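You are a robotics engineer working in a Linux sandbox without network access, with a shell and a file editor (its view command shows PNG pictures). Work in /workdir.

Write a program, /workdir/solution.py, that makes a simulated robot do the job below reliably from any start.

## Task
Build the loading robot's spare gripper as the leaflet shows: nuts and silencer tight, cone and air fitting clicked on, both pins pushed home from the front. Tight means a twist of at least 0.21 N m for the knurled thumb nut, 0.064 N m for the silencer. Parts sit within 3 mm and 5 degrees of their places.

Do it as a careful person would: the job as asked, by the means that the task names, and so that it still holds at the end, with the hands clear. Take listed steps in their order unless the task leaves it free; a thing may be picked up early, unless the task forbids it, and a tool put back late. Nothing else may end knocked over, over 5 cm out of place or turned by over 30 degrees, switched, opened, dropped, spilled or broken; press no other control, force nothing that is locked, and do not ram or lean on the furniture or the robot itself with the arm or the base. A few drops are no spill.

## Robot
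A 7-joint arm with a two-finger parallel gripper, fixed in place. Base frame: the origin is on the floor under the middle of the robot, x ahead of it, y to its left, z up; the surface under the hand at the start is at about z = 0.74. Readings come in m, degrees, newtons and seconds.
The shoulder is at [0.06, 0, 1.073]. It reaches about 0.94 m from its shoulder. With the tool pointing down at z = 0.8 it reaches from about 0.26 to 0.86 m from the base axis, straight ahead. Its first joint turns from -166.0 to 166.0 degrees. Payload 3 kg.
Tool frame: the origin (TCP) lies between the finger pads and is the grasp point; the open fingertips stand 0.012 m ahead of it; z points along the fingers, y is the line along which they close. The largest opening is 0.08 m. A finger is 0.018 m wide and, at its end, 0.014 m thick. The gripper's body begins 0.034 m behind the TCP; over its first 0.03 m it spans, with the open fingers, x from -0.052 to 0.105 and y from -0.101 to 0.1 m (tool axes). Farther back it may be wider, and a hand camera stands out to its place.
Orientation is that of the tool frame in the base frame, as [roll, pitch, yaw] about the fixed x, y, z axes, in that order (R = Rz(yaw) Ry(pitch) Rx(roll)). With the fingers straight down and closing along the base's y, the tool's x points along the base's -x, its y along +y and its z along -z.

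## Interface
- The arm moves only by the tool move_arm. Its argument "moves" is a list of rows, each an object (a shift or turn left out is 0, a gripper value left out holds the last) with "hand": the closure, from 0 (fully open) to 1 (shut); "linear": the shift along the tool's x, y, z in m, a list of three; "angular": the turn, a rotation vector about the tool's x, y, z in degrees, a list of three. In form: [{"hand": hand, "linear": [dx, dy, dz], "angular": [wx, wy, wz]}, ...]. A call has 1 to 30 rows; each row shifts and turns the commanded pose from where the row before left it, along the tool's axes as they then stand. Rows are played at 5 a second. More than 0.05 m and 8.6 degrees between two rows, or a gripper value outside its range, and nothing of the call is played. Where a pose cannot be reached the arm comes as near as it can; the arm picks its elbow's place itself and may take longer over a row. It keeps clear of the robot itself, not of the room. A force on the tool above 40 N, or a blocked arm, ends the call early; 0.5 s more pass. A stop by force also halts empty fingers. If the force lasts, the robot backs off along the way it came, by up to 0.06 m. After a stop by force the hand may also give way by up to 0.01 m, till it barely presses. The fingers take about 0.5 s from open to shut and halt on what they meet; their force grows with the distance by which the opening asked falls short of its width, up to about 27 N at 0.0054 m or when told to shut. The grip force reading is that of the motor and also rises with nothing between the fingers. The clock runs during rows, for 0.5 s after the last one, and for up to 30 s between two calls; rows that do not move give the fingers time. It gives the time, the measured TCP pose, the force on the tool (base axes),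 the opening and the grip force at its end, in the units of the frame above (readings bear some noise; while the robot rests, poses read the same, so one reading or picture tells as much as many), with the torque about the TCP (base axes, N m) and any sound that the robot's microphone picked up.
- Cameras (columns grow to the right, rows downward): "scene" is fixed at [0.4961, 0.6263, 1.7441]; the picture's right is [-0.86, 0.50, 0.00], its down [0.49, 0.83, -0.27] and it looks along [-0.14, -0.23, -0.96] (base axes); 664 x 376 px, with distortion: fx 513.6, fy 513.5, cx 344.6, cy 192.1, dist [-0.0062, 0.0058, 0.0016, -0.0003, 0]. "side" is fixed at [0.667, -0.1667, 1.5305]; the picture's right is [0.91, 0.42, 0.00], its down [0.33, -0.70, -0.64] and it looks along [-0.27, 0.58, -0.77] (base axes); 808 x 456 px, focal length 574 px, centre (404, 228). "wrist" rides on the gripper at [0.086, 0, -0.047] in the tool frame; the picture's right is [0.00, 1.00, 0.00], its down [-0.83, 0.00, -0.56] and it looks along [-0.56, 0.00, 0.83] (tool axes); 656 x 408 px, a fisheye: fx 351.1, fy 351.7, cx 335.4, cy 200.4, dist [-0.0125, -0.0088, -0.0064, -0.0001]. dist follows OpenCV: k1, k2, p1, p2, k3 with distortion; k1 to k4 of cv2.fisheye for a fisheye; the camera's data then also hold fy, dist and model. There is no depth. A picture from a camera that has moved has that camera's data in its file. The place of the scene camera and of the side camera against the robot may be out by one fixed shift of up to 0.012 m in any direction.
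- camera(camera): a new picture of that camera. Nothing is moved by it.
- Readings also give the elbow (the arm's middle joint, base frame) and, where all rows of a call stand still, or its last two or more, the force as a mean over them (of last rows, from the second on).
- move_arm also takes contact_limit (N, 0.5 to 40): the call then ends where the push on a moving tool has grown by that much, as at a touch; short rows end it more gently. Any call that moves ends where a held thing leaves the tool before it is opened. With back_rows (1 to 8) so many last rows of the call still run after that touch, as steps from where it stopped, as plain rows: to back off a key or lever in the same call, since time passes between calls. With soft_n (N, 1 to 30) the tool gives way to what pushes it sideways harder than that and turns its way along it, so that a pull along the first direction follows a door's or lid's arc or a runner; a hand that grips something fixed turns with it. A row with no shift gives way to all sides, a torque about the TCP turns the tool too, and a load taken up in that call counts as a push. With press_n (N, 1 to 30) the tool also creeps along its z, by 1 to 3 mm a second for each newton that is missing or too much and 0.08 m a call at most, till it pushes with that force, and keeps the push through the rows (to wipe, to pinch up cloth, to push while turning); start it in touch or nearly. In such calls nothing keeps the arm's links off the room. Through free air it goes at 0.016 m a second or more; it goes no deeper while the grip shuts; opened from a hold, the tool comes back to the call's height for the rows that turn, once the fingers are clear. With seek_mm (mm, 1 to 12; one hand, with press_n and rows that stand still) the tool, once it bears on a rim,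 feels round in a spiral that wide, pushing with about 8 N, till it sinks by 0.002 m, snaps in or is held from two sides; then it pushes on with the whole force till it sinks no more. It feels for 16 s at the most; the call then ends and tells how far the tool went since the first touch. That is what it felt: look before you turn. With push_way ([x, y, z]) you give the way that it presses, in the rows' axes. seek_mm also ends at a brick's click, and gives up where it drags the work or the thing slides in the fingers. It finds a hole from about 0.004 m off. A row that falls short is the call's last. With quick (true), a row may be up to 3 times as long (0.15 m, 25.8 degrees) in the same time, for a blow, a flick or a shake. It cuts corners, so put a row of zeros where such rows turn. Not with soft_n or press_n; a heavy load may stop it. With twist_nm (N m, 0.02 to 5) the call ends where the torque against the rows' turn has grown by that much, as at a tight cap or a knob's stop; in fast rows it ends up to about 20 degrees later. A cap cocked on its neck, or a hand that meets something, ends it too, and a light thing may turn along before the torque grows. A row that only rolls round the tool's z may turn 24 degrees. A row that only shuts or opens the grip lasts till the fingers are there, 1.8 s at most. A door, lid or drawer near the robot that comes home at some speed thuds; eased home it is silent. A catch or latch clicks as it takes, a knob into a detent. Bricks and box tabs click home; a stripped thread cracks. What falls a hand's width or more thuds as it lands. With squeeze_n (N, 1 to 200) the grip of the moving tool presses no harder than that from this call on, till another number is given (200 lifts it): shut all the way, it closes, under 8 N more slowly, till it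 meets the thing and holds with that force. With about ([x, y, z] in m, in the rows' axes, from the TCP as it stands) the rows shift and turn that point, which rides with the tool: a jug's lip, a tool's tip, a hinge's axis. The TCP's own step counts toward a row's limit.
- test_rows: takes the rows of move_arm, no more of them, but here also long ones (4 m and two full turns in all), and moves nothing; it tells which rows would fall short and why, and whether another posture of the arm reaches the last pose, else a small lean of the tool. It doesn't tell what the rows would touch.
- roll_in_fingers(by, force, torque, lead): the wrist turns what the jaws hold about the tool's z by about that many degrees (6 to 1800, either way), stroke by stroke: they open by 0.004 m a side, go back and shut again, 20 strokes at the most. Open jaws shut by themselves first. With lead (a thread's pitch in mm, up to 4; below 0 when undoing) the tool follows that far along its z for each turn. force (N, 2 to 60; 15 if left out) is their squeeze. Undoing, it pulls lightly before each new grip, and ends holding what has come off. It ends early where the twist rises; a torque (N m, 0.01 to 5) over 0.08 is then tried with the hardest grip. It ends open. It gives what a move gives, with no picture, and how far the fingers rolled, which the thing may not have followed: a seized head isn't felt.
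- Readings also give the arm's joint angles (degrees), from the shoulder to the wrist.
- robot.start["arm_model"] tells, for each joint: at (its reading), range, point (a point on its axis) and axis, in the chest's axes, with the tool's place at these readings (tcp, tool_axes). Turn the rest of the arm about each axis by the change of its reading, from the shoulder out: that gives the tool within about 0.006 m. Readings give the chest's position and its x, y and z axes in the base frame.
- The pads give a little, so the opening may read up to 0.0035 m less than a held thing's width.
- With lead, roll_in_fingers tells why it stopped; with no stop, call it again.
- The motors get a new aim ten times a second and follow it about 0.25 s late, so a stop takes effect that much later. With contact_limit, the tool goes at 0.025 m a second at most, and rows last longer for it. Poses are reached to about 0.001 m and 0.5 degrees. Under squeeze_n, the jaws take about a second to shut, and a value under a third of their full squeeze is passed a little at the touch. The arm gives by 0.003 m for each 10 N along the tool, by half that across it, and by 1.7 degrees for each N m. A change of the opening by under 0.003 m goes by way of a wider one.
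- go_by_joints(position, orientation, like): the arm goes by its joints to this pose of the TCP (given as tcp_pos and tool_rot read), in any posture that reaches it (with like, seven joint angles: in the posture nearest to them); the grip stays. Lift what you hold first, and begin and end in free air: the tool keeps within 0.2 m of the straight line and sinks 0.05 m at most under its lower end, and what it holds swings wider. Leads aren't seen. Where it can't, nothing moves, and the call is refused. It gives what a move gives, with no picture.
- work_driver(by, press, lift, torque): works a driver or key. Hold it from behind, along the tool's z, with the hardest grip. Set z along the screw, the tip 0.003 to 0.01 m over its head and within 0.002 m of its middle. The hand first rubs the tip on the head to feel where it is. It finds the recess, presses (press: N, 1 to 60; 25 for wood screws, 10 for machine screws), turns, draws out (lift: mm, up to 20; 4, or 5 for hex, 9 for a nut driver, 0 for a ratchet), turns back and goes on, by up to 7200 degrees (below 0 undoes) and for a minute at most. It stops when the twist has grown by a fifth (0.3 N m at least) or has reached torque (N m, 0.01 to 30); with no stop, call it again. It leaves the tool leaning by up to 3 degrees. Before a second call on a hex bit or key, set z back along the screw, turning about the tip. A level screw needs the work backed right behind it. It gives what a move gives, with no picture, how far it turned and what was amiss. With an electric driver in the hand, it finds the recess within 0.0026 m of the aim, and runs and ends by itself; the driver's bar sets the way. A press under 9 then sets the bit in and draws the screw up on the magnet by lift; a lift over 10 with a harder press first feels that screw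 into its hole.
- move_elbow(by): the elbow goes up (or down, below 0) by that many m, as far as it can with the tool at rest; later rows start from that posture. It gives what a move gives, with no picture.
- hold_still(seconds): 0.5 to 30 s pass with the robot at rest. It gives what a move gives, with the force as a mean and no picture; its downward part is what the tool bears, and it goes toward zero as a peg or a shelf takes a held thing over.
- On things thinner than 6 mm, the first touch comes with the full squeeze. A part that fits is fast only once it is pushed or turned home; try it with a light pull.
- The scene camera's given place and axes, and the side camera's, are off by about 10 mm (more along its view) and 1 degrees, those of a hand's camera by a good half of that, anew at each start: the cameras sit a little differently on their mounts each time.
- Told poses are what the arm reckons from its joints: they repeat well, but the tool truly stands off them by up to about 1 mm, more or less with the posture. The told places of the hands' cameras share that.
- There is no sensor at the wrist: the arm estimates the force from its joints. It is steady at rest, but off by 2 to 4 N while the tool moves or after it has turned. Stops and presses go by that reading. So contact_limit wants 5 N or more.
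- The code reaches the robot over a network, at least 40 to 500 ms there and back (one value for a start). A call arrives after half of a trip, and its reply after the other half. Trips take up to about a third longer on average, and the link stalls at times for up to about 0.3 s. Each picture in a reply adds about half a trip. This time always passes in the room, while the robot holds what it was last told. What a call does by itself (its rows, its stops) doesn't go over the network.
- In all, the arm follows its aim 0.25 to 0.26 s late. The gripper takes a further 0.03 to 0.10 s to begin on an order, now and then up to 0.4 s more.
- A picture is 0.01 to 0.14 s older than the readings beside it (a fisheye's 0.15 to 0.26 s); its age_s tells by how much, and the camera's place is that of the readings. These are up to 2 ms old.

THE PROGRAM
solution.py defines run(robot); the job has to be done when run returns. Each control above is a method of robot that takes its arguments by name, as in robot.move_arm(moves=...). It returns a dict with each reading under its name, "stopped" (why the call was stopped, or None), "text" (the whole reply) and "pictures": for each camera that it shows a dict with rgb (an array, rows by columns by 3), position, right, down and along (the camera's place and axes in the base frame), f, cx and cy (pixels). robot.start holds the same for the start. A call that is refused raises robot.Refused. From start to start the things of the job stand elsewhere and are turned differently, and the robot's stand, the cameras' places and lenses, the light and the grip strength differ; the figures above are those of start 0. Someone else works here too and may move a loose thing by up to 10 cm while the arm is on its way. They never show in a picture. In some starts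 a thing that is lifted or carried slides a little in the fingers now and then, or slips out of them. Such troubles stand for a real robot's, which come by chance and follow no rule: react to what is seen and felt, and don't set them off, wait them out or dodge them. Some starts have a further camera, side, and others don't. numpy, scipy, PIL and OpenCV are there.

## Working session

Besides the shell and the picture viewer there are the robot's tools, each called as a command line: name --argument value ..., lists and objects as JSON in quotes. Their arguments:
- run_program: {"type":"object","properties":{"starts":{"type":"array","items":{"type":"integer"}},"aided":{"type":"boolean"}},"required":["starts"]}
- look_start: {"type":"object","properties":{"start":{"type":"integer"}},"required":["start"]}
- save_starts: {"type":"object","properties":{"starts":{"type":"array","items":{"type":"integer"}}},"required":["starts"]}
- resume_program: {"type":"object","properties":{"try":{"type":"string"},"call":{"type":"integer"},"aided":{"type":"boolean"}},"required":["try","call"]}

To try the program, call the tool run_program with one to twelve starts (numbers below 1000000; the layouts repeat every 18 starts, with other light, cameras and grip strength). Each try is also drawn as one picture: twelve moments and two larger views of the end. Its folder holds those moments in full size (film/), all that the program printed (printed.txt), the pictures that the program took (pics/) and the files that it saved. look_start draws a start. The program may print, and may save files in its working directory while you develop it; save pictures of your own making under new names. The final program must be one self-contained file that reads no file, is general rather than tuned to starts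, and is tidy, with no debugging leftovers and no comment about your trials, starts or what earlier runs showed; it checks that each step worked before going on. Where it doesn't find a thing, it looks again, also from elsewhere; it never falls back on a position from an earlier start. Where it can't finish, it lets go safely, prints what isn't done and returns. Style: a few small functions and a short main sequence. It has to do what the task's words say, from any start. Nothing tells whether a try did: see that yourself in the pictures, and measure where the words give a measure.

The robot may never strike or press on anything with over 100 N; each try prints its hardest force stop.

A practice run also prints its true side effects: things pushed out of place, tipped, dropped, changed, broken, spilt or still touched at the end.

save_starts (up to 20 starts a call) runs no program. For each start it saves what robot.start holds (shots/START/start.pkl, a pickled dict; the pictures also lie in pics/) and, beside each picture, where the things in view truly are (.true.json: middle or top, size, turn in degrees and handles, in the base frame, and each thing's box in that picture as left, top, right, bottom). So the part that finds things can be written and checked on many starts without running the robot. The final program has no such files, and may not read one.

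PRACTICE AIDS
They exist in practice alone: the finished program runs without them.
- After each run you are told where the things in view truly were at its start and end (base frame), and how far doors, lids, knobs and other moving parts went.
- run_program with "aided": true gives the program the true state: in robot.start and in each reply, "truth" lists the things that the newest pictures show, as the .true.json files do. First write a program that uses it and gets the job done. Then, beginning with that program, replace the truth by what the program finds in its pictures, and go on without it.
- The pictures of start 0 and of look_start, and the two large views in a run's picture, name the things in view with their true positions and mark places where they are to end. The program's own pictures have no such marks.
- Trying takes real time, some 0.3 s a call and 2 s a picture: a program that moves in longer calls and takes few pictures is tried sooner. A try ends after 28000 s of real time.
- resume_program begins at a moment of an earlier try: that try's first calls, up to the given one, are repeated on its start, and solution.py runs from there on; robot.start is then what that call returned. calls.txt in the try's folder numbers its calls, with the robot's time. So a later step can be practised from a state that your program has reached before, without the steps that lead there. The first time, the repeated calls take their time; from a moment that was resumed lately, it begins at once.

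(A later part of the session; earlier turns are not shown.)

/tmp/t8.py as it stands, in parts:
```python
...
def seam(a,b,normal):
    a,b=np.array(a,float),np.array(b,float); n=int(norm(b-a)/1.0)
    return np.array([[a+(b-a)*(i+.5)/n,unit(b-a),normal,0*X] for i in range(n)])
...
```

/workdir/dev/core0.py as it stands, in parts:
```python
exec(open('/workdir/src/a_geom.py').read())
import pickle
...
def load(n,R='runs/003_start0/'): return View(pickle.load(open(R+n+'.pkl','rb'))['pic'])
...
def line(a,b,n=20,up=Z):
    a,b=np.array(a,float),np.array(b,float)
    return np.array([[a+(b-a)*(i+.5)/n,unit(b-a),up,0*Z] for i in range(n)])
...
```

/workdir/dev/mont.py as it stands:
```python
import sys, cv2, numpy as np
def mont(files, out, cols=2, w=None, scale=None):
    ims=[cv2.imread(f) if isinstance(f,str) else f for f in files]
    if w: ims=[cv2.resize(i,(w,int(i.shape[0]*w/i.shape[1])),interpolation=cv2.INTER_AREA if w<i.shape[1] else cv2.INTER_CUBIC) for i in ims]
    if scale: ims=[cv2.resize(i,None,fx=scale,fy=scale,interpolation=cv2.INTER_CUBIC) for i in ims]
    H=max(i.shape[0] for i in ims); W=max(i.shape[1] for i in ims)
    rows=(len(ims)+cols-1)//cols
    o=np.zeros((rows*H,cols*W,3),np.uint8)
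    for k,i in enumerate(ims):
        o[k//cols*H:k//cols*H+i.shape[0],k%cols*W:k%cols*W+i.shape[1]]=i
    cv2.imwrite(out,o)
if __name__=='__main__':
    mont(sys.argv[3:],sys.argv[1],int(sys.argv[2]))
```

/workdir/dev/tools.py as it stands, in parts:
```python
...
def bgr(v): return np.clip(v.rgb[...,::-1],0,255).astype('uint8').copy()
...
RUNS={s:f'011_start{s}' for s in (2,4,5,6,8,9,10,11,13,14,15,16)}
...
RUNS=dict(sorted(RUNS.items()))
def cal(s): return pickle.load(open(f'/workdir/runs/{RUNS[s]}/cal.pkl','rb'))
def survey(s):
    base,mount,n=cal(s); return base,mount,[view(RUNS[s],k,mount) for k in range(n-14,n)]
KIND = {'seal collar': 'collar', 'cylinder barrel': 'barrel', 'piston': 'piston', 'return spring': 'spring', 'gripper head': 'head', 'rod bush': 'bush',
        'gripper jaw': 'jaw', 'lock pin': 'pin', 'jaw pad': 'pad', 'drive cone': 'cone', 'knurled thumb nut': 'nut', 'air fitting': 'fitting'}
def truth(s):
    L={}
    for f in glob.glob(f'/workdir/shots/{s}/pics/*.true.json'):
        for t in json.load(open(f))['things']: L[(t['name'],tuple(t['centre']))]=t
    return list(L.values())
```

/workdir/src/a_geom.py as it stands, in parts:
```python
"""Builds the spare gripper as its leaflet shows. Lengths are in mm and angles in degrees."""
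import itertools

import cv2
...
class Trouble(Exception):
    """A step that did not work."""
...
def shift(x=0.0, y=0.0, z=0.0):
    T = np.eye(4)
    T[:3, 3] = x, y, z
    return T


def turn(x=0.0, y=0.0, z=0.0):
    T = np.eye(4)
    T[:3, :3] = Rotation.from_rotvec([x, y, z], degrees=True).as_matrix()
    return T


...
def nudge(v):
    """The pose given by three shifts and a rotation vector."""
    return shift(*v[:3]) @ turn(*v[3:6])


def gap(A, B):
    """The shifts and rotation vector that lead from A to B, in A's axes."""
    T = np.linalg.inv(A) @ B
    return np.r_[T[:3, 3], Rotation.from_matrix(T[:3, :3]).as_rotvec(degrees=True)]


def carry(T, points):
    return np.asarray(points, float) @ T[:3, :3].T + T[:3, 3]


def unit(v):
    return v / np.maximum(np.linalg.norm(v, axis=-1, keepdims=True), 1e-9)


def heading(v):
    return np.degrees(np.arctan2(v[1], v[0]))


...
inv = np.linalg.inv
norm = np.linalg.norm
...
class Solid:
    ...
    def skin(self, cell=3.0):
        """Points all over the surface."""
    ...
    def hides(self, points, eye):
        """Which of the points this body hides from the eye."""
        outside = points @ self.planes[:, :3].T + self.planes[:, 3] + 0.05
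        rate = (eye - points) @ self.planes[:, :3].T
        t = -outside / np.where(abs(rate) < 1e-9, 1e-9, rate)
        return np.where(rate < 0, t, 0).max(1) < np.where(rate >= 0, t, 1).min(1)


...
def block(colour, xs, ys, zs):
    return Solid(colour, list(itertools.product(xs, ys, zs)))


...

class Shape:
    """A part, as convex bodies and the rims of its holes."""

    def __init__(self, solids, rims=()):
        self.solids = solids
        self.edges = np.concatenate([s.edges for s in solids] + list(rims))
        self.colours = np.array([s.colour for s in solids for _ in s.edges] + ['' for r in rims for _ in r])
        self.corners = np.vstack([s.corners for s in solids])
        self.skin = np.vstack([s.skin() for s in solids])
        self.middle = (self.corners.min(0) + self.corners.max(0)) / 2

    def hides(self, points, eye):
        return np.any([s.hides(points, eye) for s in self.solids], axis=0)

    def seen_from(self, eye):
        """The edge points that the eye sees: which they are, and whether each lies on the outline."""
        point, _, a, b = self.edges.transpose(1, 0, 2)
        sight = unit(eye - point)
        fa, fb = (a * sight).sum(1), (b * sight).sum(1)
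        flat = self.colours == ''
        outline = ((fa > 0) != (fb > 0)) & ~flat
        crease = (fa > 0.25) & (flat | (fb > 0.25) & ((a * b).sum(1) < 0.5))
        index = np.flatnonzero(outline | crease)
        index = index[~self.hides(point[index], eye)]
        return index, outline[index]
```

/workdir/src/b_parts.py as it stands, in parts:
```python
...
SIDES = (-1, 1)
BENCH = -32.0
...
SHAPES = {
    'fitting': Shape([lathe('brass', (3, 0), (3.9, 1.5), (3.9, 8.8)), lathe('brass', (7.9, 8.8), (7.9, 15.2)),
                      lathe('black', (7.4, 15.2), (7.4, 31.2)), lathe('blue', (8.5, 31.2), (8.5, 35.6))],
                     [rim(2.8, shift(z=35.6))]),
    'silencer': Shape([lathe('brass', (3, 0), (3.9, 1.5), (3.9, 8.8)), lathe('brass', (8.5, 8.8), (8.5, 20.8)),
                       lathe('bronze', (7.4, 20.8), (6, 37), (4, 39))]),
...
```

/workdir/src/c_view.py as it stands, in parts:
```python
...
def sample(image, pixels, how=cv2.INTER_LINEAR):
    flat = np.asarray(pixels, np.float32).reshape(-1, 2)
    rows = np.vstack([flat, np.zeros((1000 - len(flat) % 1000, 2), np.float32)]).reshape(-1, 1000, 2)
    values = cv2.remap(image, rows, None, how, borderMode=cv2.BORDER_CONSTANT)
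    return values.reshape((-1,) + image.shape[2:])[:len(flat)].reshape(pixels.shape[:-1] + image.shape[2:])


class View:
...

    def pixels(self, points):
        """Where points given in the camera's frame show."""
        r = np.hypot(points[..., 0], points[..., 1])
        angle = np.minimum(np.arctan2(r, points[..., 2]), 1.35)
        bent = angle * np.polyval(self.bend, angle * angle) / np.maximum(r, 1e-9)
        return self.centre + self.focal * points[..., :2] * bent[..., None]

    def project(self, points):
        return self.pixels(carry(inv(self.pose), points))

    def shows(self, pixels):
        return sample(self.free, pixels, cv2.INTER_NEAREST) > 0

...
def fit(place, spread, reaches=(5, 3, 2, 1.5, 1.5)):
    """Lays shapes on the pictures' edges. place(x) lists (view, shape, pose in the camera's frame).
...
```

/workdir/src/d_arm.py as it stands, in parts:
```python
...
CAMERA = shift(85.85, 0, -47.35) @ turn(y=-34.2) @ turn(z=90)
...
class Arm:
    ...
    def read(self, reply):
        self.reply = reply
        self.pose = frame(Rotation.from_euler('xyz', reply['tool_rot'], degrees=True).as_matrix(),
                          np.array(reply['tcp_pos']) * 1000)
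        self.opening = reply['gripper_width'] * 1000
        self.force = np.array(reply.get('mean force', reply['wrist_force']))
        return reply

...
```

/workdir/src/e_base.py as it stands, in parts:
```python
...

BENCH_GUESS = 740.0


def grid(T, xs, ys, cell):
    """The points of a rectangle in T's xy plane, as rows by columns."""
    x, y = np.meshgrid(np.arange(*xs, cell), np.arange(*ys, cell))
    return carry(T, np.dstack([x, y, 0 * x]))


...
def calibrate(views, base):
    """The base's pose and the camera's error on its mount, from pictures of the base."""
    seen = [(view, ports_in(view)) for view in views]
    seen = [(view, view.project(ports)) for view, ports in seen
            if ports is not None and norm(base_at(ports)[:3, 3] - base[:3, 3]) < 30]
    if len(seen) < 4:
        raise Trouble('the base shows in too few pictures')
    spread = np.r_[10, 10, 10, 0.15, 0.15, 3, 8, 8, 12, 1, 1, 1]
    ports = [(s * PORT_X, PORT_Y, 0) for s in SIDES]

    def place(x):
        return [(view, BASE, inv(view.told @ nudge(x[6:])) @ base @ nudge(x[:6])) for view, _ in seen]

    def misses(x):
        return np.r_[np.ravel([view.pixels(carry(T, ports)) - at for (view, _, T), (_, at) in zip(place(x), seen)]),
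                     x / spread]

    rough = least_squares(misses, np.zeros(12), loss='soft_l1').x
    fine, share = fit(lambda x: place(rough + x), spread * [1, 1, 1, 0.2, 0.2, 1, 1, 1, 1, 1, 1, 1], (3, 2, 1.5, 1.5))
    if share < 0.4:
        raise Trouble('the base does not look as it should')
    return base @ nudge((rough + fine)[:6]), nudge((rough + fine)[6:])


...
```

View /tmp/m.png

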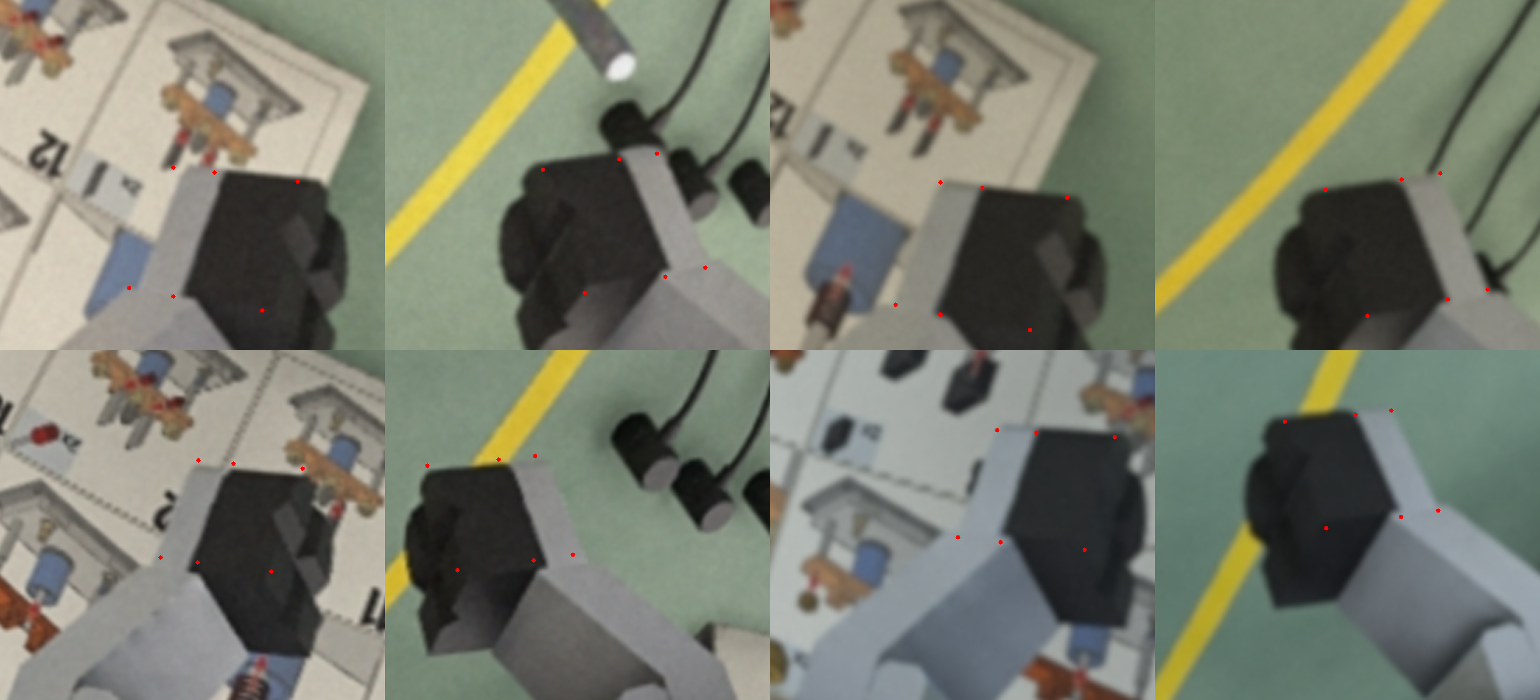

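```bash
cd /workdir; python3 - <<'E'
s=open('src/a_geom.py').read()
s=s.replace('''class Shape:
    """A part, as convex bodies and the rims of its holes."""
''','''def seam(a, b, normal):
    """Edge points of a straight line on a flat face."""
    a, b = np.array(a, float), np.array(b, float)
    return np.array([[point, unit(b - a), normal, 0 * normal] for point in np.linspace(a, b, round(norm(b - a)))])


class Shape:
    """A part, as convex bodies and the rims of its holes."""
''')
open('src/a_geom.py','w').write(s)
s=open('src/e_base.py').read()
s=s.replace('''BENCH_GUESS = 740.0
''','''BENCH_GUESS = 740.0
OPEN_FINGERS = Shape([block('', (-1, 1), (-1, 1), (-61, -60))],
                     [seam((9, s * y, -4), (9, s * y, 7), X) for s in SIDES for y in (49.3, 54.3)]
                     + [seam((9, s * 43, 9.75), (9, s * 49, 9.75), X) for s in SIDES])
''')
s=s.replace('''    rough = least_squares(misses, np.zeros(12), loss='soft_l1').x
    fine, share = fit(lambda x: place(rough + x), spread * [1, 1, 1, 0.2, 0.2, 1, 1, 1, 1, 1, 1, 1], (3, 2, 1.5, 1.5))
    if share < 0.4:
        raise Trouble('the base does not look as it should')
    return base @ nudge((rough + fine)[:6]), nudge((rough + fine)[6:])
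''','''    def with_fingers(x):
        return place(x) + [(view.unmasked(), OPEN_FINGERS, inv(CAMERA @ nudge(x[6:]))) for view in views]

    found = least_squares(misses, np.zeros(12), loss='soft_l1').x
    spread[3:5] = 0.03
    for scene, reaches in ((place, (3, 2, 1.5)), (with_fingers, (4, 3, 2, 1.5, 1.5))):
        fine, share = fit(lambda x: scene(found + x), spread, reaches)
        found = found + fine
    if share < 0.4:
        raise Trouble('the base does not look as it should')
    return base @ nudge(found[:6]), nudge(found[6:])
''')
open('src/e_base.py','w').write(s)
s=open('src/c_view.py').read()
s=s.replace('''    def pixels(self, points):''','''    def unmasked(self):
        view = copy.copy(self)
        view.free = np.ones_like(self.free)
        return view

    def pixels(self, points):''')
open('src/c_view.py','w').write(s)
s=open('src/a_geom.py').read()
s=s.replace("import itertools\n","import copy\nimport itertools\n");open('src/a_geom.py','w').write(s)
E
cat > /tmp/t9.py <<'E'
exec(open('dev/tools.py').read())
for st in RUNS:
    b0,m0,n=pickle.load(open(f'/workdir/runs/{RUNS[st]}/cal.pkl','rb')); t0=time.time()
    V=[view(RUNS[st],k) for k in range(n-14,n)]
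    b,m=calibrate(V,b0@nudge([3,-4,2,0,0,1]))
    pickle.dump((b,m,n),open(f'/workdir/runs/{RUNS[st]}/cal2.pkl','wb'))
    print(st,gap(b0,b).round(2),gap(inv(CAMERA@m0),inv(CAMERA@m)).round(2),round(b[2,3],1),gap(turn(z=heading(b[:3,0])),b)[3:5].round(2),round(time.time()-t0,1))
E
python3 /tmp/t9.py
```

```text
0 [ 0.01  0.01  0.19 -0.02  0.01  0.  ] [-0.02  0.09  0.32  0.02 -0.03  0.01] 771.6 [-0.05  0.03] 2.5
1 [-0.14  0.02 -0.19 -0.03  0.02  0.11] [-0.28  0.99  0.19  0.29  0.03  0.19] 772.2 [-0.05  0.01] 2.5
2 [ 0.   -0.01 -0.03 -0.07 -0.    0.  ] [ 0.14  0.1   0.03  0.02 -0.05  0.01] 771.9 [-0.13 -0.02] 2.5
3 [-0.01 -0.08 -0.13 -0.09  0.04 -0.  ] [-0.46  0.13 -0.28  0.04  0.15  0.02] 770.9 [-0.19  0.09] 2.3
4 [-0.01 -0.04 -0.46 -0.04 -0.02 -0.01] [ 0.1  -0.19 -0.56 -0.05  0.02 -0.02] 772.2 [-0.09 -0.04] 2.4
5 [-0.    0.02  0.41 -0.05 -0.02  0.  ] [-0.23 -0.06  0.44 -0.02  0.03 -0.01] 771.4 [-0.1  -0.03] 2.6
6 [-0.01 -0.03 -0.09 -0.1   0.03  0.02] [ 0.05  0.2  -0.03  0.06 -0.02  0.03] 771.4 [-0.17  0.06] 2.4
7 [ 0.   -0.03 -0.21 -0.07  0.01 -0.01] [ 0.16  0.09 -0.18  0.03 -0.04 -0.  ] 771.7 [-0.12  0.01] 2.3
8 [-0.02 -0.03 -0.23 -0.05  0.07  0.03] [ 0.05  0.27 -0.35  0.09  0.02  0.05] 772.5 [-0.09  0.12] 2.3
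9 [-0.04  0.   -0.07  0.01 -0.   -0.  ] [ 0.28 -0.45 -0.06 -0.12 -0.08 -0.06] 771.9 [0.02 0.01] 2.4
10 [ 0.04 -0.03 -0.09 -0.06  0.01 -0.01] [-0.25  0.01 -0.21  0.01  0.1  -0.01] 771.9 [-0.12  0.  ] 2.4
11 [ 0.03 -0.02 -0.2  -0.04  0.06  0.02] [-0.37  0.48 -0.46  0.14  0.16  0.07] 771.8 [-0.07  0.1 ] 2.3
12 [ 0.01 -0.   -0.07 -0.05  0.01 -0.  ] [-0.19  0.25 -0.14  0.08  0.08  0.03] 771.3 [-0.09 -0.01] 2.3
13 [-0.   -0.    0.02 -0.03 -0.    0.  ] [ 0.05  0.05  0.08  0.01 -0.03  0.01] 771.9 [-0.06 -0.01] 2.4
14 [ 0.02 -0.01 -0.07 -0.03 -0.03 -0.02] [ 0.11 -0.03 -0.03 -0.01 -0.04 -0.02] 771.8 [-0.05 -0.07] 2.3
15 [-0.03 -0.02 -0.15 -0.07  0.09  0.02] [ 0.1   0.47  0.09  0.15 -0.06  0.07] 771.6 [-0.1   0.18] 2.3
16 [ 0.03  0.03  0.15 -0.04  0.02  0.  ] [-0.02  0.38  0.19  0.09 -0.    0.04] 771.6 [-0.08  0.02] 2.6
17 [ 0.   -0.01  0.1  -0.09 -0.01 -0.01] [ 0.21  0.19  0.35  0.05 -0.11  0.02] 771.8 [-0.15 -0.03] 2.3
```

```bash
cd /workdir; python3 - <<'E'
s=open('src/e_base.py').read()
s=s.replace("spread = np.r_[10, 10, 10, 0.15, 0.15, 3, 8, 8, 12, 1, 1, 1]","spread = np.r_[10, 10, 10, 1e-3, 1e-3, 3, 8, 8, 12, 1, 1, 1]").replace("    spread[3:5] = 0.03\n","")
open('src/e_base.py','w').write(s)
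s=open('dev/tools.py').read()
s=s.replace("/cal.pkl','rb'))\ndef survey","/cal2.pkl','rb'))\ndef survey"); open('dev/tools.py','w').write(s)
E
sed -i 's/b0@nudge(\[3,-4,2,0,0,1\])/shift(*b0[:3,3])@turn(z=heading(b0[:3,0]))@nudge([3,-4,2,0,0,1])/' /tmp/t9.py; python3 /tmp/t9.py | cut -c1-90
cat > /tmp/t10.py <<'E'
exec(open('dev/tools.py').read())
ims=[]
for s,ks in ((4,(7,8)),(14,(7,8)),(9,(6,10))):
    b,m,V=survey(s); ims+=[bgr(V[k]) for k in ks]
mont(ims,'/tmp/m.png',2,scale=1.15)
E
python3 /tmp/t10.py
```

```text
0 [ 0.03  0.03  0.23  0.03 -0.02 -0.01] [-0.02  0.09  0.33  0.02 -0.03  0.01] 771.7 [-0.  
1 [-0.13  0.04 -0.17  0.01  0.01  0.1 ] [-0.28  0.99  0.19  0.29  0.03  0.18] 772.2 [-0.  
2 [0.   0.04 0.05 0.06 0.02 0.01] [ 0.13  0.1   0.03  0.02 -0.04  0.01] 772.0 [-0. -0.] 2.
3 [-0.05 -0.06 -0.04  0.09 -0.04 -0.02] [-0.48  0.14 -0.28  0.04  0.16  0.02] 771.0 [-0.  
4 [-0.02 -0.03 -0.41  0.05  0.02 -0.  ] [ 0.11 -0.2  -0.57 -0.05  0.02 -0.02] 772.2 [-0. -
5 [-0.01  0.05  0.47  0.05  0.01  0.02] [-0.24 -0.06  0.45 -0.02  0.04 -0.  ] 771.5 [-0. -
6 [ 0.03  0.04  0.01  0.08 -0.03 -0.  ] [ 0.04  0.19 -0.02  0.04 -0.01  0.02] 771.5 [-0.  
7 [ 0.   -0.01 -0.14  0.05 -0.   -0.01] [ 0.15  0.08 -0.18  0.03 -0.03 -0.01] 771.8 [-0.  
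8 [ 0.02  0.   -0.22  0.04 -0.05 -0.01] [ 0.05  0.25 -0.35  0.07  0.02  0.04] 772.5 [-0.  
9 [-0.04  0.   -0.08 -0.01 -0.01 -0.  ] [ 0.29 -0.44 -0.05 -0.12 -0.08 -0.06] 771.9 [0. 0.
10 [ 0.01 -0.01 -0.03  0.06  0.01 -0.01] [-0.25  0.   -0.21  0.01  0.1  -0.01] 772.0 [-0. 
11 [ 0.03  0.   -0.15  0.03 -0.03 -0.  ] [-0.37  0.48 -0.47  0.13  0.17  0.08] 771.9 [-0. 
12 [ 0.01  0.02 -0.03  0.04  0.02  0.  ] [-0.19  0.25 -0.14  0.08  0.08  0.02] 771.4 [-0. 
13 [-0.    0.01  0.06  0.03  0.01  0.  ] [ 0.05  0.06  0.08  0.02 -0.02  0.01] 771.9 [-0. 
14 [ 0.01  0.01 -0.04  0.02  0.04 -0.  ] [ 0.11 -0.02 -0.03 -0.   -0.03 -0.01] 771.9 [-0. 
15 [ 0.02  0.02 -0.06  0.03 -0.1  -0.01] [ 0.11  0.46  0.08  0.13 -0.05  0.07] 771.7 [-0. 
16 [ 0.04  0.05  0.2   0.05 -0.   -0.  ] [-0.02  0.38  0.19  0.09  0.01  0.04] 771.6 [-0. 
17 [-0.02  0.05  0.2   0.06  0.02  0.01] [ 0.2   0.19  0.35  0.06 -0.09  0.03] 771.9 [-0. 
```

View /tmp/m.png

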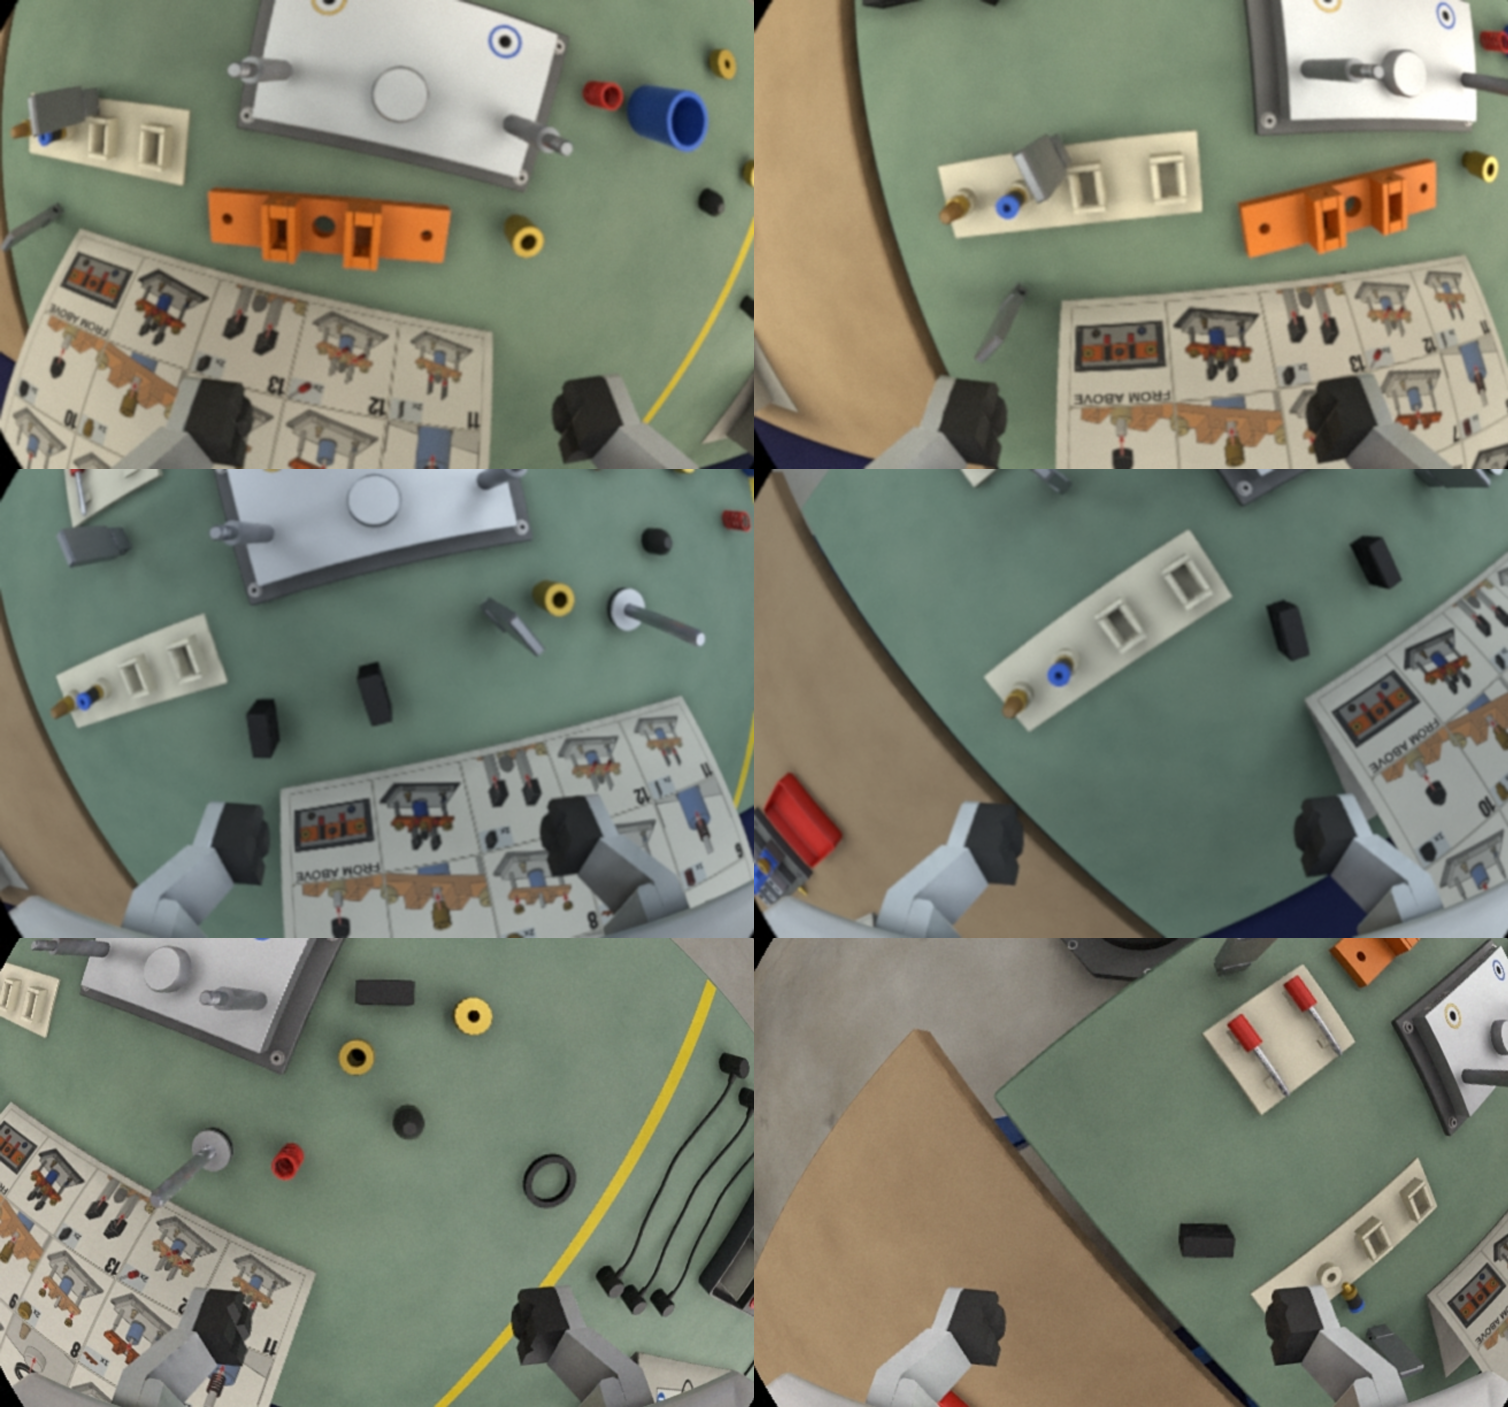

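```bash
cd /workdir; cat >> dev/tools.py <<'E'
def true_things(s,base):
    L=[]
    for t in truth(s):
        k=KIND[t['name']]; T=shift(*np.array(t['centre'])*1000)@turn(z=t['yaw'])
        if k=='pin': T=T@turn(x=-90-t['tilt']*0.4)@turn(z=90)
        L.append((k,T@shift(*-SHAPES[k].middle),t))
    return L
E
cat > /tmp/t11.py <<'E'
exec(open('dev/tools.py').read())
import collections
D=collections.defaultdict(list)
for s in RUNS:
    b,m,V=survey(s); TT=[(k,T) for k,T,t in true_things(s,b) if t['tilt']<3 or k=='pin' and t['centre'][2]>.754]
    TT+=[('stand',b@shift(265,75,BENCH)),('rack',b@shift(220,-128,BENCH))]
    if s not in (3,13,15,16,8,11): TT+=[('silencer',b@shift(350,75,-25))]
    G=[]
    for v in V:
        P=grid(b@shift(z=BENCH),(-430,430),(-200,130),6).reshape(-1,3); u=v.project(P); ok=v.shows(u)
        px=np.log(sample(v.rgb,u[ok])+8); mat=np.median(px,0); 
        sel=norm((px-mat)-(px-mat).mean(1,keepdims=True),axis=1)<0.1; 
        gr=px[:,1]-(px[:,0]+px[:,2])/2; sel=gr>np.percentile(gr,50); mat=np.median(px[sel],0); G.append(mat)
        D['mat'].append((px[sel]-mat)[::20])
        for k,T in TT:
            sh=SHAPES[k]; eye=(inv(T)@v.pose)[:3,3]
            if norm(eye)>430: continue
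            for so in sh.solids:
                p=so.skin(4); p=p[~sh.hides(p,eye)]
                if not len(p): continue
                u=v.project(carry(T,p)); mask=np.zeros(v.free.shape,np.uint8)
                cv2.fillConvexPoly(mask,cv2.convexHull(v.project(carry(T,so.corners)).round().astype(np.int32)),1)
                mask=cv2.erode(mask*v.free,np.ones((5,5))); ok=sample(mask,u,cv2.INTER_NEAREST)>0
                if k=='collar': ok&=np.hypot(p[:,0],p[:,1])>21
                D[k+' '+so.colour].append((np.log(sample(v.rgb,u[ok])+8)-mat)[::max(1,ok.sum()//30)])
    G=np.array(G); print(s,np.exp(np.median(G,0)).round(),(G-G.mean(1,keepdims=True)).std(0).round(3),G.mean(1).std().round(2))
import matplotlib; matplotlib.use('Agg'); import matplotlib.pyplot as plt
fig,ax=plt.subplots(4,6,figsize=(18,11))
for a,(k,L) in zip(ax.ravel(),sorted(D.items())):
    x=np.vstack(L); l=x.mean(1); u=x[:,0]-x[:,2]; w=x[:,1]-(x[:,0]+x[:,2])/2
    a.scatter(u,w,c=l,s=1,vmin=-1.5,vmax=1,cmap='jet'); a.set_title(k); a.set_xlim(-1.6,2); a.set_ylim(-1.1,.5); a.grid()
    print(k,len(x),np.percentile(u,[10,50,90]).round(2),np.percentile(w,[10,50,90]).round(2),np.percentile(l,[10,50,90]).round(2))
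plt.tight_layout(); plt.savefig('/tmp/m.png',dpi=80)
E
python3 /tmp/t11.py
```

```text
0 [151. 162. 133.] [0.   0.   0.01] 0.1
1 [142. 156. 132.] [0. 0. 0.] 0.06
2 [120. 132. 109.] [0. 0. 0.] 0.05
3 [127. 134. 110.] [0. 0. 0.] 0.07
4 [125. 141. 115.] [0. 0. 0.] 0.05
5 [114. 130. 112.] [0. 0. 0.] 0.04
6 [130. 143. 122.] [0.01 0.   0.01] 0.05
7 [118. 134. 120.] [0. 0. 0.] 0.06
8 [167. 184. 157.] [0. 0. 0.] 0.05
9 [125. 142. 122.] [0. 0. 0.] 0.05
10 [135. 160. 151.] [0.01 0.   0.01] 0.07
11 [124. 143. 116.] [0.01 0.01 0.01] 0.08
12 [121. 131. 113.] [0.   0.   0.01] 0.08
13 [115. 128. 104.] [0.01 0.   0.01] 0.09
14 [106. 129. 117.] [0. 0. 0.] 0.04
15 [149. 166. 143.] [0. 0. 0.] 0.07
16 [111. 133. 120.] [0.01 0.   0.01] 0.07
17 [162. 173. 144.] [0. 0. 0.] 0.05Traceback (most recent call last):
  File "/tmp/t11.py", line 27, in <module>
    import matplotlib; matplotlib.use('Agg'); import matplotlib.pyplot as plt
    ^^^^^^^^^^^^^^^^^
ModuleNotFoundError: No module named 'matplotlib'
```

```bash
cd /workdir; python3 - <<'E'
s=open('/tmp/t11.py').read()
s=s[:s.index('import matplotlib')].replace("G=np.array(G); print(s,","G=np.array(G); (s,")+'''
pickle.dump({k:np.vstack(L) for k,L in D.items()},open('/tmp/col.pkl','wb'))
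ims=[]
for k,L in sorted(D.items()):
    x=np.vstack(L); l=x.mean(1); u=x[:,0]-x[:,2]; w=x[:,1]-(x[:,0]+x[:,2])/2
    im=np.full((200,330,3),255,np.uint8); c=cv2.applyColorMap(np.clip((l+1.5)/2.5*255,0,255).astype('uint8')[:,None],cv2.COLORMAP_JET)[:,0]
    cv2.line(im,(150,0),(150,200),(0,0,0)); cv2.line(im,(0,50),(330,50),(0,0,0))
    im[np.clip(50-w*140,0,199).astype(int),np.clip(150+u*90,0,329).astype(int)]=c
    cv2.putText(im,k,(5,190),0,.6,(0,0,0)); ims.append(im)
    print(k,len(x),np.percentile(u,[10,50,90]).round(2),np.percentile(w,[10,50,90]).round(2),np.percentile(l,[10,50,90]).round(2))
mont(ims,'/tmp/m.png',5)
'''
open('/tmp/t11.py','w').write(s)
E
python3 /tmp/t11.py
```

```text
barrel blue 4694 [-1.42 -1.08 -0.68] [-0.26 -0.21 -0.17] [-1.08 -0.68 -0.22]
bush brass 6097 [0.58 0.86 1.06] [0.08 0.16 0.25] [-1.   -0.58  0.08]
collar black 2441 [-0.03 -0.01  0.03] [-0.16 -0.13 -0.07] [-1.47 -0.81 -0.56]
cone black 4613 [-0.03  0.01  0.04] [-0.13 -0.09 -0.02] [-1.48 -1.13 -0.69]
fitting black 681 [-0.46  0.01  0.18] [-0.23 -0.13 -0.08] [-1.04 -0.79 -0.41]
fitting blue 523 [-1.15 -1.   -0.74] [-0.26 -0.24 -0.21] [-0.43 -0.14  0.01]
fitting brass 322 [0.3  0.63 0.79] [-0.06  0.02  0.08] [-0.77 -0.44 -0.15]
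head orange 13438 [0.92 1.33 2.05] [-0.12 -0.04  0.12] [-0.95 -0.34  0.06]
jaw grey 10038 [-0.06 -0.03  0.01] [-0.13 -0.09 -0.05] [-0.66 -0.43 -0.22]
mat 26286 [-0.02 -0.01  0.02] [-0.01 -0.    0.01] [-0.16  0.    0.1 ]
nut brass 8046 [0.53 0.83 1.02] [0.08 0.13 0.25] [-0.86 -0.11  0.34]
pad black 7436 [-0.03 -0.    0.05] [-0.16 -0.13 -0.08] [-1.64 -1.29 -0.72]
pin grey 716 [-0.06 -0.02  0.03] [-0.16 -0.15 -0.13] [0.09 0.39 0.58]
pin red 3732 [0.99 1.2  1.46] [-0.69 -0.63 -0.55] [-0.71 -0.41 -0.2 ]
piston grey 7691 [-0.08 -0.03  0.02] [-0.15 -0.12 -0.05] [-0.6  -0.23  0.41]
rack cream 4358 [0.04 0.14 0.36] [-0.22 -0.11 -0.08] [-0.14  0.3   0.49]
silencer brass 237 [0.67 0.85 0.97] [0.03 0.08 0.14] [-0.48 -0.36 -0.22]
silencer bronze 527 [0.55 0.76 0.82] [-0.07 -0.03 -0.  ] [-0.55 -0.41 -0.13]
spring red 5011 [0.76 1.17 1.4 ] [-0.69 -0.6  -0.39] [-1.03 -0.73 -0.42]
stand cream 16460 [0.11 0.17 0.25] [-0.1  -0.09 -0.06] [-0.28  0.16  0.42]
```

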